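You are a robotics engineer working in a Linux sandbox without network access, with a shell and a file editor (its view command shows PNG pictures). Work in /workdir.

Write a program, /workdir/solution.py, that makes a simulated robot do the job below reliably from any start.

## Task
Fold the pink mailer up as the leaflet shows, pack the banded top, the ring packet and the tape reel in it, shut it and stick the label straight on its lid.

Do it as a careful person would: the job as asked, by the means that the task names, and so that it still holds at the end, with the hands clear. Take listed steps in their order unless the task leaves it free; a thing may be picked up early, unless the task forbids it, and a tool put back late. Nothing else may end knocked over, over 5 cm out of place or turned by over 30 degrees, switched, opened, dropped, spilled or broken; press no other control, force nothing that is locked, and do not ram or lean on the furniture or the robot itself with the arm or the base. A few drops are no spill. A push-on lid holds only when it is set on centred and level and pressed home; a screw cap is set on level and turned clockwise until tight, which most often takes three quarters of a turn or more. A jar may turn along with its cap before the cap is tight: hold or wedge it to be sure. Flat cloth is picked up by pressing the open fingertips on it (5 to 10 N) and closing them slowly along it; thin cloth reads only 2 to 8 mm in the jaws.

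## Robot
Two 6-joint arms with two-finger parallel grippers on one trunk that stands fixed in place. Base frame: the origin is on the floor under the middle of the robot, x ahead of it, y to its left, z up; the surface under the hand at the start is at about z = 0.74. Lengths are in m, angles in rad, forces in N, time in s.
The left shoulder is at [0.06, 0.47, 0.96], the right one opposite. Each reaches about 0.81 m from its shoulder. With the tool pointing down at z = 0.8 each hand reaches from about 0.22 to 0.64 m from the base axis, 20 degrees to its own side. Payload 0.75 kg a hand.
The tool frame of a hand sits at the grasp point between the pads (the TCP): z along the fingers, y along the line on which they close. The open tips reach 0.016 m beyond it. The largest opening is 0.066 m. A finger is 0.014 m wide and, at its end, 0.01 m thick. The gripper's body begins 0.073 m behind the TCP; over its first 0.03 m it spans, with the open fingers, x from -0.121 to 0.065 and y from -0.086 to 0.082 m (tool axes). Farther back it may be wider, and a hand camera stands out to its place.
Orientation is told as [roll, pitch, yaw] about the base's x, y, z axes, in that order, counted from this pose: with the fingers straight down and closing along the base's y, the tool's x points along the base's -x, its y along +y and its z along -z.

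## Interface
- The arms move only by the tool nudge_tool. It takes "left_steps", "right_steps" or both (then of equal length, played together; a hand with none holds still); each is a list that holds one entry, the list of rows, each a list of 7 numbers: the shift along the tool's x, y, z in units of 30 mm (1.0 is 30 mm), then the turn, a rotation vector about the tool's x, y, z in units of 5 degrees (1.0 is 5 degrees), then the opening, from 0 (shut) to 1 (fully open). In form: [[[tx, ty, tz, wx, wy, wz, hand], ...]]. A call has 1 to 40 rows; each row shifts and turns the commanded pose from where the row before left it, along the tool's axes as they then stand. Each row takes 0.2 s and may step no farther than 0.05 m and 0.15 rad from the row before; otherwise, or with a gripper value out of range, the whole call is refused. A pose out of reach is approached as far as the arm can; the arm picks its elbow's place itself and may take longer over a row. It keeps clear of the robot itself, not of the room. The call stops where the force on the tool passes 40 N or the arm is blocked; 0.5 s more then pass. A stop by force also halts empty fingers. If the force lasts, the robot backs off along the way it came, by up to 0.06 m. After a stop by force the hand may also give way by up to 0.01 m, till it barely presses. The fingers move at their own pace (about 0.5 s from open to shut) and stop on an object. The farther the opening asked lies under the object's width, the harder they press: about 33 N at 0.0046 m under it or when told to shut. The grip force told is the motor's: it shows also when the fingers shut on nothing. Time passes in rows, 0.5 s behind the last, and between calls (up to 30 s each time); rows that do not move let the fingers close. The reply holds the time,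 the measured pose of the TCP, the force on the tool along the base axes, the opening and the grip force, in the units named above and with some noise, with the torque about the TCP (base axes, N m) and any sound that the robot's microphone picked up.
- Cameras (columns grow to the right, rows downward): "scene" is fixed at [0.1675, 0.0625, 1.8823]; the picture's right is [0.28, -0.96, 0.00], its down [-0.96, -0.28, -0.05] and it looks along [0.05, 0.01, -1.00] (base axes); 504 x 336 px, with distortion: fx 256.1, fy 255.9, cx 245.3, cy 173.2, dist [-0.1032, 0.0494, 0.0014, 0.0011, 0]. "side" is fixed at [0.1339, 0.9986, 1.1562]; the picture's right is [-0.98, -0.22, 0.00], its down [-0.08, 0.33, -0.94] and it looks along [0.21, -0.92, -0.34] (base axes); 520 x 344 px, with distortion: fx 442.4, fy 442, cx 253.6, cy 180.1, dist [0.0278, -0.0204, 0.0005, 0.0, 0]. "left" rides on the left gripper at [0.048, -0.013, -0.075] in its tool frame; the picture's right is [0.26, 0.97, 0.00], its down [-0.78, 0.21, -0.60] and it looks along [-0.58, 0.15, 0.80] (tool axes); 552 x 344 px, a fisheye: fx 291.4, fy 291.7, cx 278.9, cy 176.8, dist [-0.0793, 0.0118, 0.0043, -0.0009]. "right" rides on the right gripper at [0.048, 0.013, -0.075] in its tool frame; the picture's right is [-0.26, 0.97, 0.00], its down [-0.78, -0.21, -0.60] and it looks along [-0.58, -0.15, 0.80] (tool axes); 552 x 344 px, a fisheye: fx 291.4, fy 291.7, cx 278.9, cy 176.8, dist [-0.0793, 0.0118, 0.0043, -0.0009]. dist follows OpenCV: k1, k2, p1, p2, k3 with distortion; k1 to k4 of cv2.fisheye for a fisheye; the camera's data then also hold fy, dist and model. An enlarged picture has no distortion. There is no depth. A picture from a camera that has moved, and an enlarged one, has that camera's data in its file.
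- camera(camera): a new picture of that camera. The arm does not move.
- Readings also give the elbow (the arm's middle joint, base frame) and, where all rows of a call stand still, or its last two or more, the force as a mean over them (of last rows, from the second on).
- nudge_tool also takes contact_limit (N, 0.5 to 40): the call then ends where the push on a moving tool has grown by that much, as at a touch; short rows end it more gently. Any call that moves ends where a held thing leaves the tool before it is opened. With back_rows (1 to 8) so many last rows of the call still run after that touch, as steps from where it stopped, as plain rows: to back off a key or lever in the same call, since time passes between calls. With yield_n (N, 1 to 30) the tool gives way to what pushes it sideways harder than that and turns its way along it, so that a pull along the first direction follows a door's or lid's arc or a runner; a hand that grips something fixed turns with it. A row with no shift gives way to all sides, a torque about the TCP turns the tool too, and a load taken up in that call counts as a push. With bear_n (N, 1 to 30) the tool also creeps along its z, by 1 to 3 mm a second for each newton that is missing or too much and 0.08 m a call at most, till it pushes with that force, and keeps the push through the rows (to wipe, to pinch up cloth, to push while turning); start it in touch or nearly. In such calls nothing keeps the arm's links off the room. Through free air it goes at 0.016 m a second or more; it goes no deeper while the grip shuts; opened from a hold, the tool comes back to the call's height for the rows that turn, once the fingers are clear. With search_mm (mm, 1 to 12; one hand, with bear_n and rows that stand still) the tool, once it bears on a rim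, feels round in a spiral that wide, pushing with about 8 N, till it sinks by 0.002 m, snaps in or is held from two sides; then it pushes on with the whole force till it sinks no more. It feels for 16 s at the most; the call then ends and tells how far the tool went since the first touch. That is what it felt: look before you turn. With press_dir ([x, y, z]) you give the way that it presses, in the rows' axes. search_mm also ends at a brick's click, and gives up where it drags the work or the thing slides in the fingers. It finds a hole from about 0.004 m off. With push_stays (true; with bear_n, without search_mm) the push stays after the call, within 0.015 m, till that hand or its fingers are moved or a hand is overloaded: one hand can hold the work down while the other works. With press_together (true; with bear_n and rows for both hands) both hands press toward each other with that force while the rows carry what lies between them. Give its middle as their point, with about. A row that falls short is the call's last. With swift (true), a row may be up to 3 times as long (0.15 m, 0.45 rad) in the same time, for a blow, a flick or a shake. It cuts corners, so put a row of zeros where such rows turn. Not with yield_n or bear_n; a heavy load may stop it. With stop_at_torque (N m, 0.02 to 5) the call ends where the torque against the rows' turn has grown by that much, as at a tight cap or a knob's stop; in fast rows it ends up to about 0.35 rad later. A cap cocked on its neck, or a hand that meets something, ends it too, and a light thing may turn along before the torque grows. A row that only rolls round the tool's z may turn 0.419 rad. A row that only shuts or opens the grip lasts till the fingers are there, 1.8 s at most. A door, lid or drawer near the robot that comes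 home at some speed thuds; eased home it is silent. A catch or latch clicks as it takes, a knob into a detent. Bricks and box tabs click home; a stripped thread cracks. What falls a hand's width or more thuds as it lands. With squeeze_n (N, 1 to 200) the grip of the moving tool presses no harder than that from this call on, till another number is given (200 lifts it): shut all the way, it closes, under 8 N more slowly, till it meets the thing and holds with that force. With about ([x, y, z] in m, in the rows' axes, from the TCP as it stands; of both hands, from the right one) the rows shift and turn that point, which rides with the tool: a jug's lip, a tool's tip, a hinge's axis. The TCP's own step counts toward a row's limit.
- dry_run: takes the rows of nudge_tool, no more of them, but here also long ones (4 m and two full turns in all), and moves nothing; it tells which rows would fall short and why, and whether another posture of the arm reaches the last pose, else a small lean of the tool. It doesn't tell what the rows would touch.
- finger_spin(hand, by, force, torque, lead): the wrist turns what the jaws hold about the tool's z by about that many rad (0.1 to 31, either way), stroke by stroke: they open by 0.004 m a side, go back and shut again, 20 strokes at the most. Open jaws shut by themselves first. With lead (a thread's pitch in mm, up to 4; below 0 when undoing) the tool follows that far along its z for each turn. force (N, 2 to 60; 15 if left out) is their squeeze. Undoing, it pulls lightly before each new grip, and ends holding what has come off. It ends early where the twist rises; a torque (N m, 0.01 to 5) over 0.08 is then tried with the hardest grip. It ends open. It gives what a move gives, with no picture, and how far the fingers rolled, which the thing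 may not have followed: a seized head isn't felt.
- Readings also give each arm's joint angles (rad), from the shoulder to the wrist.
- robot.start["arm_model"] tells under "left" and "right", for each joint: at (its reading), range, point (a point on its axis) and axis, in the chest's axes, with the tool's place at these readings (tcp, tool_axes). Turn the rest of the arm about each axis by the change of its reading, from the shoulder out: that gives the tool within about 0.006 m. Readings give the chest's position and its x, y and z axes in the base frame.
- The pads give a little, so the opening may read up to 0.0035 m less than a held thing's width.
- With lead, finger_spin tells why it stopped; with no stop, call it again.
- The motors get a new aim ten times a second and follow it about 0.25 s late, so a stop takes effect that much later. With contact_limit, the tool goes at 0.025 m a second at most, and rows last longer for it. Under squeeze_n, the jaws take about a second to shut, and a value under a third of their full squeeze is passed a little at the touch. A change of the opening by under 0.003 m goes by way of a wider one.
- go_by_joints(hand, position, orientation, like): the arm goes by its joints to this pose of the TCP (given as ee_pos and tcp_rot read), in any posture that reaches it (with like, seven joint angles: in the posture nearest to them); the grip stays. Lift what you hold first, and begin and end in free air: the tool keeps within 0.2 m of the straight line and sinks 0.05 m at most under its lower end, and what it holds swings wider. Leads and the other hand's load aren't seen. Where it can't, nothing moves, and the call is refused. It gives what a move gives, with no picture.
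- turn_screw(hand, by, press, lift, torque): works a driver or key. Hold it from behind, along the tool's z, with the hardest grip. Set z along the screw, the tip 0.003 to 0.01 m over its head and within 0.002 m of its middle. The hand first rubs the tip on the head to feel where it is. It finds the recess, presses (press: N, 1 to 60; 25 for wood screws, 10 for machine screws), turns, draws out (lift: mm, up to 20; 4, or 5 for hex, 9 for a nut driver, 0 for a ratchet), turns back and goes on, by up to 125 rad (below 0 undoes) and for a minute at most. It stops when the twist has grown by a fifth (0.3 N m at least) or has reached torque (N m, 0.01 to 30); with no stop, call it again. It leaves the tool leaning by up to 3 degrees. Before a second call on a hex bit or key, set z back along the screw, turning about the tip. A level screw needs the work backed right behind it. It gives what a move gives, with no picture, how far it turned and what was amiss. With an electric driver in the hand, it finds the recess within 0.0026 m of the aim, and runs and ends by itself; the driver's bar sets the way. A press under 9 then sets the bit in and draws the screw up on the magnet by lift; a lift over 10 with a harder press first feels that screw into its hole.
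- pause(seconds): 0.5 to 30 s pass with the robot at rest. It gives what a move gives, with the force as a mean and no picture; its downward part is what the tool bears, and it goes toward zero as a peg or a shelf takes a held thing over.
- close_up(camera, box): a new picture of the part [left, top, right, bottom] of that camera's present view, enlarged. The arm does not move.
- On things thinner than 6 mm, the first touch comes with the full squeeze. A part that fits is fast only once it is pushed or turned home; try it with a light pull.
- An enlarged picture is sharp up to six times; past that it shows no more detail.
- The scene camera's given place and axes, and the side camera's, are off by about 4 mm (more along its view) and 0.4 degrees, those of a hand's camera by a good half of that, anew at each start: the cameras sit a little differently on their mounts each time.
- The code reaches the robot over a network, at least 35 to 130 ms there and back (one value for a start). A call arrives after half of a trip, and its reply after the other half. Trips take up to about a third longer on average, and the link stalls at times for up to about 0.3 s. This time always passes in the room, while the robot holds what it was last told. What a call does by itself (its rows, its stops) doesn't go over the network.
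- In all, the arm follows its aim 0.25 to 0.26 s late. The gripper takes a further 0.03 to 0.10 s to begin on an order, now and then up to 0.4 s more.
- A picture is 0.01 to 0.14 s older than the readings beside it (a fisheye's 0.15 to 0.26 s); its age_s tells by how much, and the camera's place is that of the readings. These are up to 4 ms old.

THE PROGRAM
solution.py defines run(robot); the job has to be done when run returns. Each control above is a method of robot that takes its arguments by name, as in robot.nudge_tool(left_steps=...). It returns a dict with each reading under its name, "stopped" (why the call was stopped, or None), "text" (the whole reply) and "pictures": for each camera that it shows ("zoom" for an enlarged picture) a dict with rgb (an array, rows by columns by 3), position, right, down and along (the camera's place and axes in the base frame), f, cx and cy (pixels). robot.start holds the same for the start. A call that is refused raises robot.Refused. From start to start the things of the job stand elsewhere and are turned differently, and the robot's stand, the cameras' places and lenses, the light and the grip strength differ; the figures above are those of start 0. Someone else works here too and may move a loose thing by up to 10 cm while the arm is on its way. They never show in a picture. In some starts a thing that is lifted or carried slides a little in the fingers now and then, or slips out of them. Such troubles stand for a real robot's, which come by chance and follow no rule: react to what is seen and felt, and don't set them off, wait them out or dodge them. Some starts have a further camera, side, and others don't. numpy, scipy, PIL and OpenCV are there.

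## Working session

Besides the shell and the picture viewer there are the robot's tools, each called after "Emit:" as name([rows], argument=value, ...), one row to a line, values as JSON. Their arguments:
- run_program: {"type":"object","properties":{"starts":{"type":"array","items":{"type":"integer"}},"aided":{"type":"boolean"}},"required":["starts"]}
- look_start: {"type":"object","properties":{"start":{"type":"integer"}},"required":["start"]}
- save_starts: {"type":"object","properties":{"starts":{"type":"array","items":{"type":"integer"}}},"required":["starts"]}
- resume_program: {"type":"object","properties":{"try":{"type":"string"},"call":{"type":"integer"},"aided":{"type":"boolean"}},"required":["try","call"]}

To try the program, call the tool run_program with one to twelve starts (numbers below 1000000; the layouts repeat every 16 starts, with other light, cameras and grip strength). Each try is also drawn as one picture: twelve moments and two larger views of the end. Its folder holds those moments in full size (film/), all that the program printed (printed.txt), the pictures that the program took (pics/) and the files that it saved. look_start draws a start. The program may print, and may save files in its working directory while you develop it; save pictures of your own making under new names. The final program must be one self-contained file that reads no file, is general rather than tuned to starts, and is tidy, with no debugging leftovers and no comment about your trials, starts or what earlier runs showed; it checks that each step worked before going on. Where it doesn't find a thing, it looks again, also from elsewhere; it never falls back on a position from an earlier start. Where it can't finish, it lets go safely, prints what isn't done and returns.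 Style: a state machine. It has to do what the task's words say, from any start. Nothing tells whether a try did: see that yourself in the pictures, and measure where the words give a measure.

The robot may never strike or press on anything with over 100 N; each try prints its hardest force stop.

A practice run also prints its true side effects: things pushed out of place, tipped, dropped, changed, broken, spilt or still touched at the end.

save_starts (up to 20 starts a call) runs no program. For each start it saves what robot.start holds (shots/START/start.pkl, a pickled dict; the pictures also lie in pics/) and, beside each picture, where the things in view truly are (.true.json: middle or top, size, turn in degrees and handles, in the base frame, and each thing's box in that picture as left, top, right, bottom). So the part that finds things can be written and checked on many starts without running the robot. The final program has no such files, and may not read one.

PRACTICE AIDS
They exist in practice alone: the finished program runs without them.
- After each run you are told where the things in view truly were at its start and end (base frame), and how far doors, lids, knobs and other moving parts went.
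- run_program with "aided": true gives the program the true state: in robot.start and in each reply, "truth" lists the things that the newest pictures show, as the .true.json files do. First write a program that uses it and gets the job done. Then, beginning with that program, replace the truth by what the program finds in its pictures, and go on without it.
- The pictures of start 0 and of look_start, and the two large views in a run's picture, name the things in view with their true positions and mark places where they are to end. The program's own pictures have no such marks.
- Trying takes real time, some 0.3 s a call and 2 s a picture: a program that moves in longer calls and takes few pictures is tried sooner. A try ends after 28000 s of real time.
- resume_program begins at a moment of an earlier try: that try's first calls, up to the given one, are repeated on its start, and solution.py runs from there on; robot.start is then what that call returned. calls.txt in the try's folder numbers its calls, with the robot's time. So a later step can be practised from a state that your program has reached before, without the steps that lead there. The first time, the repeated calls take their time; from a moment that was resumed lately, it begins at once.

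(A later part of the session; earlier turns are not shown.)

```bash
cd /workdir; ls; wc -l src/*.py dev.py; cat dev.py
```

```text
__pycache__
an1.py
an2.py
an3.py
an4.py
an5.py
an6.py
an7.py
an8.py
an9.py
cal.pkl
clear.py
dev.py
ex1.py
fk.py
kin.py
kq.py
lab0.py
lay.py
lk.py
mont.py
old090
old095
opt.py
p1.py
pics
pr.sh
r.py
rect0.py
reg.py
rehearse.py
runs
s_ears.py
sh.py
shots
solution.py
src
stages.py
start0
t1.py
t10.py
t11.py
t12.py
t13.py
t14.py
t15.py
t16.py
t17.py
t18.py
t19.py
t2.py
t20.py
t21.py
t22.py
t23.py
t24.py
t3.py
t4.py
t5.py
t6.py
t7.py
t8.py
t9.py
tab.py
tr.sh
v
vis.py
   485 src/a_base.py
   150 src/a_goods.py
   335 src/b_move.py
   722 src/c_work.py
   275 src/d_job.py
   120 dev.py
  2087 total
# development harness: loads src/*.py into one module and hooks notes, traces, checkpoints and snapshots in from outside
import sys,types,glob,pickle,os,json,traceback,time
def load():
    m=types.ModuleType('job'); sys.modules['job']=m
    for f in sorted(glob.glob('/workdir/src/*.py')): exec(compile(open(f).read(),f,'exec'),m.__dict__)
    return m
J=load(); globals().update({k:v for k,v in J.__dict__.items() if not k.startswith('__') and k!='run'})
np.set_printoptions(precision=3,suppress=True,linewidth=200)
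G=types.SimpleNamespace(job=None,sn=0,snaps=(),stop=None,has_side=True,notes=None,side=None)
def note(*a): print(*a,file=G.notes or sys.stdout)
def short(n): return n.replace('pink mailer ','').replace(' wall top',' top').replace(' wall','').replace('tuck flap','tuck').replace('lid wing','wing')
def abbr(n): return {'lid':'Lid','tuck':'Tk'}.get(n) or ''.join(w[0] for w in n.split()).upper()
def true_folds(T): return {short(n):t['now'] for n,t in T.items() if 'now' in t}
def ints(x): return '('+','.join(str(int(round(v))) for v in x)+')'
def truth_text(job,since=1):
    r=job.body.robot; T=r.truth
    s=' '.join('%s%d'%(abbr(short(n)),round(t['now'])) for n,t in sorted(T.items()) if t['n']>r.n-since and 'now' in t and abs(t['now'])>2.5)
    m=T.get('pink mailer')
    if m and m['n']>r.n-since and job.place is not None: s+=' | box%s y%.1f t%s'%(ints(job.place.local(m['centre'])),m['yaw']+90-np.degrees(job.place.x[2]),m['tilt'])
    return s
def hands_text(job):
    if job.place is None: return ''
    return ' '.join('%s%s e%s F%s w%.0f'%(h[0].upper(),ints(job.place.local(a.pose()[0])),ints(job.body.error(h)@job.place.R/MM),ints(a.load@job.place.R),a.width/MM) for h,a in job.arms.items() if a.pose()[0][2]<1.0)
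def caller():
    return '<'.join([f.name for f in traceback.extract_stack() if f.filename.endswith(('c_work.py','d_job.py')) and f.name not in('go','fly','run','enter','<genexpr>','<listcomp>')][::-1][:2])
class Counted:
    def __init__(s,robot,n=0): s._r=robot; s.n=n; s.start=robot.start; s.Refused=robot.Refused; s.truth={}; s.last=robot.start
    def __getattr__(s,k):
        f=getattr(s._r,k)
        def g(**a):
            s.n+=1
            try: r=f(**a)
            except s.Refused as e: note('  [%d] REFUSED'%s.n,k,str(e)[:150]); raise
            for t in r.get('truth',[]):
                o=s.truth.get(t['name']); s.truth[t['name']]=dict(t,n=s.n)
                if o and 'mailer' not in t['name'] and np.linalg.norm(np.subtract(o['centre'],t['centre']))>0.012 and not G.job.carried and not any(w in caller() for w in('pick','peel','lay_')): note('  [%d] MOVED'%s.n,t['name'],o['centre'],o['n'],t['centre'],t['yaw'],t['tilt'])
            for l in r['text'].split('\n'):
                if 'heard' in l or 'fell short' in l or 'falls short' in l: note('  [%d] %s %s'%(s.n,caller(),l[:160]))
            if r['stopped']: note('  [%d] STOP'%s.n,caller(),r['stopped'][:160])
            if 'left_joint angles' in r: s.last=r
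            return r
        return g
def after(cls,name,fn):
    old=getattr(cls,name)
    def new(*a,**k):
        r=old(*a,**k); fn(r,*a,**k); return r
    setattr(cls,name,new)
def trace(r,body,name,**a):
    job=G.job; n=body.robot.n
    if name in('nudge_tool','go_by_joints','pause'):
        other_things=' '.join('%s%s y%d t%d'%(k.split()[-1],ints(job.place.local(t['centre'])),round(t['yaw']),round(t['tilt'])) for k,t in body.robot.truth.items() if t['n']==n and k in(*GOODS,'label') and job.place is not None and any(w in caller() for w in('pick','lay_','peel','dab','aside')))
        with open('trace.txt','a') as o: o.write('%d t%.0f %s%s: %s | %s %s\n'%(n,r['time_s'],'>'*(name=='go_by_joints'),caller(),hands_text(job),truth_text(job),other_things))
        if name=='nudge_tool' and any(w==caller().split('<')[0] for w in G.snaps): snap(job,caller().split('<')[0])
def snap(job,tag,cams=('side',),centre=(0,20,70),half=150):
    b=job.body; G.sn+=1
    if job.place is None: return
    for c in [c for c in cams if c!='side' or G.has_side] or ['scene']:
        if c=='side':
            if G.side is None: G.side=b.picture('side')
            v=G.side; P=job.place.at(centre); q=v.project(P); h=half*MM*v.data['f']/np.linalg.norm(P-v.t)
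            v=b.picture('side',[max(0,q[0]-1.5*h),max(0,q[1]-h),min(519,q[0]+1.5*h),min(343,q[1]+h)])
        elif c=='scene': v=b.from_above(job.place.at(np.array(centre)+np.array([[1,1,0],[-1,1,0],[1,-1,0],[-1,-1,0]])*half*0.8))
        else: v=b.picture(c)
        cv2.imwrite(f's{b.robot.n:03d}_{tag}_{c}.png',v.rgb[:,:,::-1])
def dump(tag,view,*rest):
    job=G.job; r=job.body.robot
    pickle.dump((dict(view.data,rgb=view.rgb),view.R,view.t,view.camera,[h for hand,a in job.arms.items() if hand!=view.camera for h in a.hulls()],{k:t for k,t in r.truth.items()},r.n,*rest),open(f'v{r.n:03d}_{tag}.pkl','wb'))
def undump(f):
    d,R,t,cam,hulls,T,n,*rest=pickle.load(open(f,'rb')); v=View(d); v.R,v.t,v.camera=R,t,cam; v.hide(hulls); return (v,T,n,*rest)
def measured(r,view,place,folds,spans):
    job=G.job; tf=true_folds(job.body.robot.truth); dump('look' if view.camera=='scene' else 'aside',view,place.x,folds,spans)
    note('  [%d] %s'%(job.body.robot.n,'look' if view.camera=='scene' else 'ASIDE'),ints((r[0].x-place.x)*[1000,1000,57.3]),'%.2f'%r[2],' '.join('%s%d'%(abbr(k),round(r[1].get(k,-99))) for k in spans),'||',truth_text(types.SimpleNamespace(body=job.body,place=r[0])))
def hook():
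    after(Body,'call',trace); after(J,'measure_mailer',measured)
    after(J,'fit_label',lambda r,view,place,centre,slope:(dump('label',view,place.x,centre,slope),note('  label fit',None if r is None else r*[1,1,57.3])))
    after(J,'find_good',lambda r,view,name,*a,**k:note('  find',name,view.camera,r,G.job.body.robot.truth.get(name,{}).get('centre')) if r is None or view.camera!='scene' else None)
    after(J,'calibrate_arms',lambda r,body,place,views:note('  calibrated',len(views),r.x))
    after(Work,'lift_edge',lambda r,s,hand,far:note('  edge',hand,far,r) if not r else None)
    after(Job,'make_room',lambda r,s:note('  least_x %.3f feeder %.3f line %.3f'%(s.least_x,s.feeder,s.line)))
    after(Body,'picture',lambda r,b,cam,box=None:dump('in',r,G.job.place.x,G.job.folds) if caller().startswith('lay_in') else None)
    enter=Job.enter
    def entered(job,*state):
        r=job.body.robot; job.body.robot=None
        pickle.dump((r.n,r.last['time_s'],r.last['left_joint angles']+r.last['right_joint angles'],state,job),open('ck%03d_%s.pkl'%(r.n,state[0]),'wb')); job.body.robot=r
        note('== [%d] t%.0f'%(r.n,r.last['time_s']),*[s for s in state if not isinstance(s,tuple)])
        if G.stop and G.stop(state): return None
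        try: return enter(job,*state)
        except Exception as e:
            note('  [%d] TROUBLE'%r.n,repr(e)[:200],caller_of(e)); note('     ',hands_text(job),'|',truth_text(job,3)); snap(job,'trouble',('scene','side'),half=230)
            if not isinstance(e,Trouble): note(traceback.format_exc()[-600:])
            raise
    Job.enter=entered
def caller_of(e): return '<'.join(['%s:%d'%(f.name,f.lineno) for f in traceback.extract_tb(e.__traceback__) if f.filename.endswith(('c_work.py','d_job.py')) and f.name not in('go','fly','enter')][::-1][:3])
def restore(robot):
    for f in sorted(glob.glob('/workdir/runs/*/ck[0-9]*.pkl'),key=os.path.getmtime,reverse=True)[:3000]:
        if os.path.dirname(f)==os.getcwd(): continue
        try: n,t,q,state,job=pickle.load(open(f,'rb'))
        except Exception: continue
        if abs(t-robot.start['time_s'])<5 and np.abs(np.array(q)-(robot.start['left_joint angles']+robot.start['right_joint angles'])).max()<0.03 and (G.match is None or G.match in f):
            job.body.robot=Counted(robot,n); note('restored',f); return job,state
    raise Exception('no checkpoint at %s'%robot.start['time_s'])
def begin(robot,snaps=(),stop=None,match=None):
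    G.notes=open('notes.txt','w',buffering=1); G.snaps,G.stop,G.match=snaps,stop,match; hook()
    if robot.start['time_s']>1:
        job,state=restore(robot); G.has_side=getattr(job,'has_side',True)
    else:
        job,state=Job(Counted(robot)),None; job.has_side=G.has_side='side' in robot.start['pictures']
    G.job=job; return job,state
def whole(robot,first=None,**k):
    job,state=begin(robot,**k)
    if first or state: Job.survey=lambda self:first or state
    job.run(); snap(job,'end',('scene','side'),centre=(0,0,70),half=110); note('END undone:',job.undone,'t%.0f'%job.body.robot.last['time_s'],truth_text(job,2))
    T=job.body.robot.truth
    if 'label' in T and 'pink mailer lid' in T:
        a=np.radians(T['pink mailer']['yaw']); note('    label-lid',ints(rot_z(a).T@(np.array(T['label']['centre'])-T['pink mailer lid']['centre'])*1000),'yaw %.1f'%(T['label']['yaw']-np.degrees(a)),'tilt',T['label']['tilt'],T['label'].get('foot_top_z'))
def overlay(v,place,folds,scale=1):
    im=cv2.resize(v.rgb[:,:,::-1].copy(),None,fx=scale,fy=scale,interpolation=cv2.INTER_CUBIC)
    for q in v.project(rim_points(place,folds,v.t)):
        if abs(q).max()<3000: cv2.circle(im,tuple(np.round((q+0.5)*scale-0.5).astype(int).tolist()),1 if scale>1 else 0,(0,255,0),-1)
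    return im
```

```bash
cd /workdir; cat src/d_job.py
```

```text
# ---------------------------------------------------------------- the state machine

TRIES = 4
FOLDING_X, STATION_X, STATION_Y = 0.415, 0.355, 0.03
# While one hand works on a side wall, the other holds the flat flap or the finished wall opposite.
OPPOSITE = {"left": "flap", "right": "side"}
# After trouble a state is entered again, except for these, which start over from an earlier one.
START_OVER = {("lift_walls",): ("square_up",), ("press_home",): ("shut",), ("smooth_label",): ("stick_label",),
              **{("roll_side", h): ("erect_walls", h, OPPOSITE[h], 84, ("roll_side", h)) for h in HANDS}}
WALLS = {"back": (55, 100), "front": (55, 100)}
OPEN_LID = {"lid": (-6, 75), "tuck": (0, 115)}
ANY_LID = {**OPEN_LID, "lid": (-6, 102)}


class Job(Work):
    """Each state does one step, checks it, and gives the state that follows, with that state's arguments."""

    def __init__(self, robot):
        super().__init__(robot)
        self.undone = ["fold the mailer up", *("pack the " + name for name in GOODS), "shut the lid", "stick the label on"]
        self.least_x = self.feeder = self.line = None

    def run(self):
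        state, troubles = ("survey",), Counter()
        while state:
            try:
                state = self.enter(*state)
            except (Trouble, ValueError) as trouble:
                self.let_go()
                troubles[state] += 1
                if troubles[state] == TRIES:
                    print("Stopped: %s. Not done: %s." % (trouble, "; ".join(self.undone)))
                    return
                state = START_OVER.get(state, state)

    def enter(self, name, *arguments):
        return getattr(self, name)(*arguments)

    def done(self, goal):
        with suppress(ValueError):
            self.undone.remove(goal)

    # -- getting ready

    def survey(self):
        """Find the blank, and use it as the target by which arms and cameras are calibrated."""
        self.hands_off()
        self.limber()
        self.place, above = self.search_blank()
        views = [found for hand in HANDS for found in self.blank_views(hand)]
        again = self.search_blank()[0]
        require(np.abs((again.x - self.place.x) / [0.003, 0.003, 0.02]).max() < 1, "the blank has moved")
        self.place = calibrate_arms(self.body, self.place, views)
        calibrate_scene(self.body, self.place, above)
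        return ("make_room",)

    def make_room(self):
        """Choose the line on which the blank fits between the feeder and the board, and clear goods off it."""
        label = self.search_label()
        self.feeder = label.at(corners((-60, -20), (60, 100), 0))[:, 1].max()
        self.least_x = max(0.30, label.x[0] - 0.01)
        self.park("right")
        for _ in range(len(GOODS) + 1):
            view, low, high = next(self.table_views())
            plan = Plan(view, low, high, TABLE + BOARD, 0.003)
            self.line = np.clip(board_edge(plan) - 0.275, self.feeder + 0.25, max(0, self.feeder + 0.28))
            spots = {name: find_good(view, name, low, high, TABLE + 0.014) for name in GOODS}
            spots = {name: spot for name, spot in spots.items() if spot is not None}
            near = [name for name, spot in spots.items() if footprint(name, spot)[:, 1].min() < self.line + 0.268]
            if not near:
                return ("square_up",)
            self.move_aside(near[0], spots, plan, self.line + 0.29)
        raise Trouble("the goods could not be moved out of the mailer's way")

    def square_up(self):
        """Lay the blank square to the robot, with its lid beyond the feeder."""
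        self.hands_off()
        goal = Place(self.least_x, self.line, 0)
        for _ in range(6):
            self.look()
            if self.folds.get("back", 0) > 15:
                return ("fold_back",)
            if np.abs((goal.x - self.place.x) / [0.008, 0.012, 0.05]).max() < 1:
                return ("lift_walls",)
            self.shove(goal)
        raise Trouble("the mailer could not be squared up")

    # -- folding

    def lift_walls(self):
        """Get both long walls off the table."""
        self.hold("right", "floor")
        if self.folds.get("back", 0) <= 15:
            self.pinch_flap("left")
            self.unpin()
            self.loose = {"back": (0, 100)}
            self.tip_blank()
            self.break_creases()
            self.park("right")
            self.unpin()
            self.pin("left", "flap")
            self.look()
        require(self.folds["back"] > 15, "the back wall did not rise")
        return ("fold_back",)

    def fold_back(self):
        """Fold the back wall far over, so that it springs back no farther than upright."""
        self.hold("left", "flap")
        for least in (81, 78, 70):
            self.drag(Place(max(0.37, self.least_x), self.line, 0))
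            self.overfold_back(150)
            self.hold("left", "flap")
            if self.folds["back"] > least:
                return ("fold_front",)
        raise Trouble("the back wall does not stand")

    def fold_front(self):
        self.hold("left", "flap")
        self.drag(Place(FOLDING_X, self.line, 0))
        self.overfold_front(150)
        self.loose["front"] = (0, 100)
        self.hold("left", "flap")
        require(self.folds["front"] > 60, "the front wall does not stand")
        self.loose = dict(WALLS)
        return "fold_ears", "right"

    def fold_ears(self, hand):
        self.hold(other(hand), "flap")
        self.drag(Place(FOLDING_X, self.line, 0))
        for wall in WALLS:
            self.push_ear(hand, wall)
        self.spread_ears(hand)
        return ("fold_ears", "left") if hand == "right" else ("erect_walls", "left", "flap", 84, ("raise_side", "left"))

    def erect_walls(self, hand, spot, upright, then):
        """Bring both long walls to an angle, or as near to it as they will stay."""
        self.hold(other(hand), spot)
        self.loose.pop("front", None)
        for slack in (0, 2, 10):
            self.look_aside(hand, WALLS)
            leaning = [wall for wall in WALLS if self.folds[wall] < upright - slack]
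            if not leaning:
                return then
            for wall in leaning:
                self.erect(hand, wall)
        raise Trouble("the long walls do not stay upright")

    def raise_side(self, hand):
        outer = hand + " outer"
        self.hold(other(hand), OPPOSITE[hand])
        self.loose[outer] = (0, 70)
        if self.folds.get(outer, 0) < 30:
            self.pinch_flap(hand)
            self.stand_flap(hand)
            self.hold(other(hand), OPPOSITE[hand])
        require(self.folds[outer] > 30, "the %s side wall did not rise" % hand)
        return "roll_side", hand

    def roll_side(self, hand):
        """Roll a side wall over the ears till its tab clicks."""
        clicks, outer = self.body.clicks, hand + " outer"
        self.loose[outer] = (15, 92)
        self.roll_flap(hand)
        require(self.body.clicks > clicks, "the tab of the %s side wall did not click" % hand)
        del self.loose[outer]
        self.folds.update({outer: 90, hand + " top": 82, hand + " inner": 98})
        if hand == "left":
            return "shift", max(STATION_Y, self.feeder + 0.315), ("raise_side", "right")
        return "shift", STATION_Y, ("erect_walls", "right", "side", 79, ("shift", STATION_Y, ("pack", 0)))

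    def shift(self, y, then):
        """Bring the mailer to where the hands have room beside it."""
        goal = Place(STATION_X, y, 0)
        for _ in range(3):
            self.hands_off()
            self.look()
            if np.abs((goal.x - self.place.x) / [0.015, 0.018, 0.1]).max() < 1:
                return then
            self.carry("left", goal)
        raise Trouble("the mailer did not slide along")

    # -- packing

    def pack(self, index):
        self.done("fold the mailer up")
        name = list(GOODS)[index]
        self.hands_off()
        self.look()
        spot = self.search_good(name)
        if (np.abs(self.place.local(vec(*spot[:2], TABLE))[:2]) > (70, 45)).any():
            self.lay_in(name, spot)
        self.done("pack the " + name)
        return ("pack", index + 1) if index + 1 < len(GOODS) else ("fold_tuck",)

    # -- shutting

    def fold_tuck(self):
        self.hold("left", "side")
        self.look_aside("right", {**WALLS, **OPEN_LID})
        self.roll_tuck("right")
        self.look_aside("right", {**WALLS, **OPEN_LID})
        require(self.folds["tuck"] > 35, "the tuck flap is not folded")
        return self.next_wing()

    def next_wing(self):
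        for hand in ("right", "left"):
            if self.folds.get(hand + " wing", 0) < 70:
                return "fold_wing", hand
        return ("shut",)

    def fold_wing(self, hand):
        """Fold a wing of the lid in, and check it from the other side, where it shows against the table."""
        wing = hand + " wing"
        self.hold(other(hand), "side")
        self.look_aside(hand, {**WALLS, **OPEN_LID})
        self.pinch_wing(hand)
        self.hands_off()
        self.look()
        self.folds[wing] = 0
        self.look_aside(other(hand), {wing: (0, 100), **WALLS, **OPEN_LID})
        require(self.folds[wing] >= 70, "the %s wing of the lid is not folded" % hand)
        return self.next_wing()

    def shut(self):
        self.hands_off()
        self.look()
        self.look_aside("left", {**WALLS, **ANY_LID})
        if self.lid_gap() < 20:
            return ("press_home",)
        if self.folds["front"] < 76:
            return "erect_walls", "left", "side", 79, ("shut",)
        self.park("left")
        self.tuck_in("left")
        return ("press_home",)

    def lid_gap(self):
        return 180 - self.folds["back"] - self.folds["lid"]

    def press_home(self):
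        self.hands_off()
        self.look(ANY_LID, 0.4)
        self.look_aside("left", {**WALLS, **ANY_LID})
        require(self.lid_gap() < 20, "the lid has sprung open")
        self.press_lid("left")
        self.look_aside("left", {**WALLS, **ANY_LID})
        require(self.lid_gap() < 8, "the lid does not stay shut")
        self.done("shut the lid")
        return ("stick_label",)

    # -- the label

    def stick_label(self):
        self.hands_off()
        self.look()
        self.peel(self.search_label())
        self.lay_label()
        return ("smooth_label",)

    def smooth_label(self):
        self.hands_off()
        self.look(least=0.3)
        goal = self.label_goal()
        self.dab(goal + [*self.see_label(goal, vec(0, 0))[:2], 0])
        self.hands_off()
        self.look(least=0.3)
        self.done("stick the label on")
        if abs(self.see_label(self.label_goal(), vec(0, 0))[2]) > np.radians(6):
            print("Not done: the label is on the lid, but not straight.")
        return None


def run(robot):
    Job(robot).run()
```

```bash
cd /workdir; sed -n 1,370p src/c_work.py
```

```text
# ---------------------------------------------------------------- the hands' work

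# Where a hand presses the mailer down: fingertips, tool axes, opening, and how far aside it comes in.
HOLDS = {"floor": (vec(0, -15, 6), tool(0, 33), 0, 0), "floor front": (vec(0, -28, 6), tool(0, 33), 0, 0),
         "front": (vec(20, -75, 6), tool(0, 22, -90), 0, 0), "flap": (vec(142, 0, 6), tool(0, 33), 1, 0),
         "side": (vec(75, -14, 80), tool(0, 36), 0.72, 25)}
FLAP_END, FLAP_GRIP = (232.8, -22), (215, -22)
CARRY_HEIGHT = TABLE + 0.145


class Anchor:
    """A hand that presses the mailer down, with its pose and the mailer's place at one moment."""

    def __init__(self, arm, spot, place):
        self.arm, self.hand, self.spot, self.place = arm, arm.hand, spot, place
        self.p, self.R = arm.pose()
        self.p[2] = arm.pose(arm.aim)[0][2]

    def place_now(self):
        """The card has gone where the hand has."""
        p, R = self.arm.pose()
        yaw = turn_of(R @ self.R.T)[2]
        return Place(*(p + rot_z(yaw) @ (self.place.origin - self.p))[:2], self.place.x[2] + yaw)

    def pose_for(self, goal):
        return goal.at(self.place.local(self.p)), goal.R @ self.place.R.T @ self.R


class Work:
    """The motions of the job, and what is known of the mailer. Poses in the mailer's frame are written for the right
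    hand; the left hand's are their mirror images."""

    def __init__(self, robot):
        self.body = Body(robot)
        self.arms = self.body.arms
        self.place = None
        self.folds = {}
        self.loose = {}
        self.anchor = None
        self.carried = {}

    def way(self, hand, p=None, R=None, force=None, place=None, **rest):
        place = place or self.place
        mirror = np.diag([SIGN[hand], 1.0, 1.0])
        return Way(None if p is None else place.at(mirror @ p),
                   None if R is None else place.R @ mirror @ R @ np.diag([1.0, SIGN[hand], 1.0]),
                   force=None if force is None else place.R @ mirror @ force, **rest)

    def tip(self, hand):
        return self.place.local(self.arms[hand].pose()[0]) * [SIGN[hand], 1, 1]

    def miss(self, hand):
        """How far (mm) the fingertips are from where they were sent."""
        return self.body.error(hand) @ self.place.R / MM * [SIGN[hand], 1, 1]

    def point(self, panel, uv, folds):
        """Where a point of a panel is with these folds."""
        R, t = panel_frames(folds)[panel]
        return R @ vec(*uv, CARD / 2) + t

    def go(self, hand, *ways, free=False, **options):
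        self.body.move({hand: [self.way(hand, **w) for w in ways]}, free, **options)

    def fly(self, hand, p, R, like=PLAIN):
        way = self.way(hand, p, R)
        self.body.jump(hand, way.p, way.R, like)

    def park(self, hand):
        p = vec(0.30, -0.42 * SIGN[hand], 1.03)
        if np.linalg.norm(self.arms[hand].pose()[0] - p) > 0.01:
            self.body.jump(hand, p, DOWN)

    # -- letting go

    def put_back(self, hand):
        if hand in self.carried:
            p, R, width = self.carried.pop(hand)
            if self.arms[hand].width > width:
                here = self.arms[hand].pose()[0]
                self.body.move({hand: [Way(vec(*here[:2], max(here[2], CARRY_HEIGHT))), Way(vec(*p[:2], CARRY_HEIGHT), R),
                                       Way(p + 0.02 * EZ), Way(p + 0.002 * EZ, speed=0.03)]}, holding=True)

    def withdraw(self, hand):
        arm = self.arms[hand]
        p, R = arm.pose()
        if p[2] < TABLE + 0.26:
            grip = max(arm.grip, min(1, arm.width / 0.066 + 0.2))
            self.body.move({hand: [Way(p, R, grip, 0 * EZ, rows=3), Way(rows=2)]}, squeeze_n=200)
            self.body.move({hand: [Way(p - 0.09 * R[:, 2], speed=0.05)]})
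            self.body.move({hand: [Way(p - 0.09 * R[:, 2] + 0.05 * EZ)]})

    def let_go(self):
        """Put back what is carried, open the fingers, draw both hands out and park them; a pressing hand goes last."""
        last, self.anchor = self.anchor and self.anchor.hand, None
        for hand in sorted(HANDS, key=lambda h: h == last):
            for step in (self.put_back, self.withdraw, self.park):
                with suppress(Trouble):
                    step(hand)

    # -- finding and calibrating

    def limber(self):
        """Move both hands up, down, out and in through free air, to learn their joints' friction."""
        for x, y, z in ((0.36, 0.26, 0.93), (0.36, 0.26, 0.96), (0.40, 0.21, 0.96), (0.40, 0.21, 0.92), (0.36, 0.26, 0.94),
                        (0.39, 0.22, 0.92), (0.39, 0.22, 0.96), (0.35, 0.27, 0.96), (0.35, 0.27, 0.92), (0.30, 0.42, 1.03)):
            self.body.move({h: [Way(vec(x, -y * SIGN[h], z), DOWN, 1, speed=0.1)] for h in HANDS}, free=True)

    def overlook(self, hand, x, y):
        """A picture of the table round a point, taken from above with a hand's camera."""
        R = DOWN @ rot_y(np.radians(20))
        self.body.jump(hand, vec(x - 0.04, y, 1.03), R)
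        return self.body.picture(hand)

    def search_blank(self):
        """The flat blank's place, and an enlarged scene picture of it."""
        rough = find_blank(self.body.picture("scene"))
        for hand in HANDS:
            if rough is None:
                rough = find_blank(self.overlook(hand, 0.36, -0.1 * SIGN[hand]))
                self.park(hand)
        require(rough, "the flat mailer was not found")
        above = self.body.from_above(rough.at(blank_outline()[0]))
        place = fit_blank(above, rough)
        require(place, "the flat mailer was not found")
        return place, above

    def blank_views(self, hand):
        """Pictures of the blank from several sides, each with its camera located by it."""
        views, square = [], Place(*self.place.x[:2], 0)
        ways = [self.way(hand, vec(u, v, w), tool(*angles), place=square, speed=0.12) for u, v, w, *angles in (
            (80, -10, 150, -60, 20, 30), (40, 60, 110, -80, 35, 0), (90, 40, 100, 20, 30, 80),
            (110, 0, 140, -30, 10, -30), (70, -20, 90, -70, 30, -70), (30, 30, 130, -30, 35, -20))]
        self.body.jump(hand, ways[0].p, ways[0].R)
        for way in ways:
            with suppress(Trouble):
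                self.body.move({hand: [way, Way(rows=2)]}, free=True)
                view = self.body.picture(hand)
                views.append((view, locate_camera(view, self.place)))
        self.park(hand)
        return [(view, weight) for view, weight in views if weight is not None]

    def look(self, spans=None, least=0.55):
        """Find the mailer from above, with its loose folds and those in `spans`, each within its span of angles."""
        spans = {**self.loose, **(spans or {})}

        def picture(place, margin):
            poses = self.folds, {**self.folds, **{name: low for name, (low, _) in spans.items()}}
            return self.body.from_above(np.concatenate([rim_points(place, f, self.body.scene.t) for f in poses]), margin)

        found = measure_mailer(picture(self.place, 0.05), self.place, self.folds, spans)
        if found[2] < 0.75:
            rough = find_mailer(picture(self.place, 0.16), self.place, self.folds)
            found = max(found, measure_mailer(picture(rough, 0.05), rough, self.folds, spans), key=lambda f: f[2])
        require(found[2] > least, "the mailer does not look as it should")
        self.believe(*found[:2])

    def believe(self, place, folds):
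        self.place, self.folds = place, folds
        if self.anchor:
            self.anchor = Anchor(self.anchor.arm, self.anchor.spot, place)

    def look_aside(self, hand, spans):
        """Measure folds from the side with a hand's camera."""
        self.fly(hand, vec(182, 0, 238), tool(0, 35))
        self.go(hand, dict(grip=1, rows=3))
        place, folds, fit = measure_mailer(self.body.picture(hand), self.place, self.folds, spans)
        require(fit > 0.4, "the mailer does not look as it should from the side")
        self.believe(Place(place.x[0], *self.place.x[1:]), folds)

    # -- holding the mailer down and moving it

    def pin(self, hand, spot):
        """Stand the fingertips on the card and press."""
        p, R, grip, aside = HOLDS[spot]
        self.fly(hand, p + [aside, 0, 90], R)
        self.go(hand, dict(p=p + [aside, 0, 25], R=R, grip=grip), dict(p=p + 10 * EZ), free=True)
        self.body.settle(hand)
        self.go(hand, dict(p=p, speed=0.02), dict(force=-14 * EZ))
        self.anchor = Anchor(self.arms[hand], spot, self.place)

    def unpin(self):
        anchor, self.anchor = self.anchor, None
        self.place = anchor.place_now()
        self.body.move({anchor.hand: [Way(*anchor.pose_for(self.place), force=0 * EZ)]})
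        p, aside = self.tip(anchor.hand), HOLDS[anchor.spot][3]
        self.go(anchor.hand, dict(p=p + [aside / 2, 0, 25], speed=0.04), dict(p=p + [aside, 0, 90]), free=True)

    def hands_off(self):
        if self.anchor:
            self.park(other(self.anchor.hand))
            self.unpin()
        for hand in HANDS:
            self.park(hand)

    def hold(self, hand, spot):
        """Have one hand press the mailer down and the other one out of the way, and look."""
        if self.anchor and (self.anchor.hand, self.anchor.spot) == (hand, spot) and self.arms[hand].load[2] > 12:
            self.park(other(hand))
        else:
            self.hands_off()
            self.look()
            self.pin(hand, spot)
        expected = self.place
        self.look()
        require(np.linalg.norm(self.place.origin - expected.origin) < 0.02, "the mailer has moved under the hand")

    def drag(self, goal):
        """Bring the mailer to a place with the hand that presses its side flap down; to turn it, with both hands."""
        for _ in range(4):
            off, anchors = np.abs((goal.x - self.place.x) / [0.012, 0.018, 0.07]), [self.anchor]
            if off.max() < 1:
                return
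            if off[2] > 1:
                self.pin(other(self.anchor.hand), "flap")
                anchors.append(self.anchor)
            pull, path = 6 * unit(goal.origin - self.place.origin), np.linspace(self.place.x, goal.x, 4)[1:]
            self.body.move({a.hand: [Way(force=pull - 10 * EZ), *(Way(*a.pose_for(Place(*x)), speed=0.05) for x in path)]
                            for a in anchors})
            self.body.move({a.hand: [Way(*a.pose_for(a.place_now()), force=-14 * EZ)] for a in anchors})
            if len(anchors) > 1:
                self.unpin()
                self.park(anchors[1].hand)
            self.anchor, self.place = anchors[0], anchors[0].place_now()
            self.look()
        raise Trouble("the mailer did not slide along")

    def shove(self, goal):
        """Drag the flat blank toward a place, with the shut fingers of each hand on a side flap."""
        start = self.place
        end = Place(*goal.x[:2], start.x[2] + np.clip(goal.x[2] - start.x[2], -0.36, 0.36))
        lag = np.clip(end.x - start.x, [-0.009, -0.004, -0.035], [0.009, 0.004, 0.035])
        stance = Place(np.clip(start.x[0], 0.29, 0.35), start.x[1], 0)

        def stand(height, place=start, **rest):
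            ways = {h: self.way(h, vec(95, 0, height), tool(0, 15, 90), place=stance, **rest) for h in HANDS}
            return {h: Way(place.at(start.local(w.p)), place.R @ start.R.T @ w.R, 0, w.force, w.speed)
                    for h, w in ways.items()}

        def both(*steps, free=False):
            self.body.move({h: [s[h] for s in steps] for h in HANDS}, free)

        for hand, way in stand(90).items():
            if np.linalg.norm(turn_of(way.R.T @ self.arms[hand].pose()[1])) > 0.5:
                self.body.jump(hand, way.p, way.R)
        both(stand(90, speed=0.15), stand(12), free=True)
        both(stand(4, speed=0.03), stand(4, force=-6 * EZ))
        both(*[stand(4, Place(*x), speed=0.05) for x in np.linspace(start.x, end.x + lag, 4)[1:]])
        both(stand(4, end, force=0 * EZ), stand(40, end))
        self.place = end

    # -- getting hold of a side flap

    def pinch_flap(self, hand):
        """Lay the outer finger's pad against the end of a side flap, swing that up by friction and shut the fingers on it.
        The other hand presses the card down."""
        def raised(a, aside=(0, 0, 0), push=1, **rest):
            R = pad_tool(0, np.interp(a, [12, 62], [5, 28]))
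            edge = self.point("right inner", FLAP_END, {"right top": a})
            p = edge - 28 * R[:, 1] * np.sign(R[0, 1]) + np.interp(a, [12, 62], [1.5, 15]) * R[:, 2] + aside
            force = push * vec(-cosd(a), 0, -sind(a)) * np.interp(a, [20, 35, 58], [7, 5, 0])
            return dict(p=p, R=R, grip=0.85, force=force, **{"speed": 0.05, **rest})

        self.fly(hand, vec(*FLAP_GRIP, 90), pad_tool(0, 8))
        for _ in range(5):
            self.go(hand, raised(0, (10, 0, 50), 0, speed=0.1), raised(0, (6, 0, 10), 0), free=True)
            self.body.settle(hand)
            self.go(hand, raised(0, (6, 0, 0), 0, speed=0.02), raised(0, (-2, 0, 0), rows=3), raised(0, (-2, 0, 7), rows=10),
                    *[raised(a) for a in np.linspace(12, 62, 8)])
            self.go(hand, dict(p=self.point("right inner", FLAP_GRIP, {"right top": 62}), grip=0.12, rows=5), dict(grip=0),
                    dict(rows=2))
            if self.arms[hand].width > 1.2 * MM:
                break
            self.go(hand, dict(p=self.tip(hand) + 40 * EZ), dict(grip=0.85), free=True)
        self.check_pinch(hand)
        self.folds[hand + " top"] = 15

    def check_pinch(self, hand):
        require(self.arms[hand].width > 1.2 * MM, "the %s hand does not hold the card" % hand)

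    # -- the back and front walls

    def fork(self, a, crease="back"):
        """The right hand's pose with the lid between its open fingers, when the back wall stands at this angle, or
        when the whole blank is raised by this angle about the front crease."""
        R, grip = tool(0, 60, np.interp(a, [10, 146], [80, -35])), np.interp(a, [100, 101], [1, 0.5])
        p = against(R, {"back": a}, ["lid"], (60, np.interp(a, [30, 100], [171, 151])), -1, grip)
        if crease == "front":
            p = p + 98 * vec(0, cosd(a) - 1, sind(a))
        return dict(p=np.maximum(p, [-np.inf, -np.inf, 41]), R=R, grip=grip)

    def enter_fork(self, a):
        entry = self.fork(a)
        self.fly("right", vec(200, 100, 200), entry["R"], SIDE_ON + [0, 0, 0, 0, 0, 0.7])
        self.go("right", dict(entry, p=entry["p"] + [95, 0, 30]), dict(entry, p=entry["p"] + [90, 0, 0]),
                dict(entry, speed=0.05), free=True)
        require(np.linalg.norm(self.miss("right")) < 10, "no finger got under the lid")

    def swing_fork(self, start, end, crease="back"):
        angles = np.linspace(start, end, int(abs(end - start) / 9) + 2)[1:]
        self.go("right", *[self.fork(a, crease) for a in angles], free=True)

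    def leave_fork(self, a):
        leave = self.fork(a)
        self.go("right", dict(p=leave["p"] - 110 * leave["R"][:, 2]), free=True)

    def tip_blank(self):
        """Tip the blank about its front edge by the pinched left flap, and hand it over to a finger under the lid."""
        p, R = self.tip("left"), pad_tool(0, 28)
        pitch, pivot = turn(np.radians(10) * EX), vec(0, -121, 0)
        tipped = dict(p=pitch @ (p - pivot) + pivot + 2 * EZ, R=pitch @ R, speed=0.04)
        self.go("left", tipped)
        self.place = Place(max(self.place.x[0], 0.33), *self.place.x[1:])
        self.go("left", tipped)
        self.check_pinch("left")
        self.enter_fork(0)
        self.go("left", dict(p=p + 15 * EZ, R=R, speed=0.04), dict(grip=0.6), dict(p=p + 15 * EZ - 70 * R[:, 2]))

    def break_creases(self):
        """With a finger under the lid, bend the creases of both long walls, so that these stay off the table."""
        self.pin("left", "front")
        self.swing_fork(6, 58, "front")
        self.swing_fork(58, 10, "front")
        self.unpin()
        self.folds["front"] = 15
        self.pin("left", "floor front")
        self.swing_fork(15, 78)
        self.swing_fork(78, 20)
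        self.leave_fork(20)
        self.folds["back"] = 30

    def overfold_back(self, angle):
        rest = self.folds["back"]
        self.enter_fork(rest - 10)
        self.swing_fork(rest - 10, angle)
        self.body.call("pause", seconds=20)
        self.swing_fork(angle, 68)
        self.leave_fork(68)
        self.folds["back"] = 80

    def overfold_front(self, angle):
        def push(a, grip=0.5):
            R = pad_tool(-90, np.interp(a, [50, 110], [10, 32]), 8, 90)
            if a < 65:
                p = self.point("front", (30, -121.3), {"front": a}) - pad_corner(R, grip, -EY)
                p = p + R[:, 2] * np.interp(a, [12, 22], [10, 16])
            else:
                p = against(R, {"front": a}, ["front"], (25, -104), 1, grip)
            along = vec(0, cosd(a), -sind(a))
            return dict(p=p, R=R, grip=grip, speed=0.06, force=along * np.interp(a, [25, 55], [4, 0]))

        rest = np.clip(self.folds["front"], 12, 64)
        entry, leave = dict(push(rest, 1), force=0 * EZ), push(68)
        self.fly("right", entry["p"] + [0, -8, 80], entry["R"])
        self.go("right", dict(entry, p=entry["p"] + [0, -8, 30]), dict(entry, p=entry["p"] + [0, -8, 0]), free=True)
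        self.go("right", dict(push(rest, 1), rows=3), *[push(a, np.interp(a, [45, 70], [1, 0.6])) for a in np.linspace(rest, 70, 7)[1:]])
        self.go("right", *[push(a) for a in np.linspace(70, angle, 9)[1:]], free=True)
        self.body.call("pause", seconds=20)
        self.go("right", *[push(a) for a in np.linspace(angle, 68, 7)[1:]], dict(p=leave["p"] - 50 * leave["R"][:, 2]),
                dict(p=vec(190, -100, 150)), free=True)
        self.folds["front"] = 78

    def erect(self, hand, wall):
        """Push a long wall in from outside until it is upright."""
        R, panel, uv = (tool(-10, 30), "front", (35, -110)) if wall == "front" else (tool(20, 60), "right wing", (86, 138))
        away = EY if wall == "back" else -EY

        def touch(a):
            return against(R, {wall: a}, [panel], uv)
```

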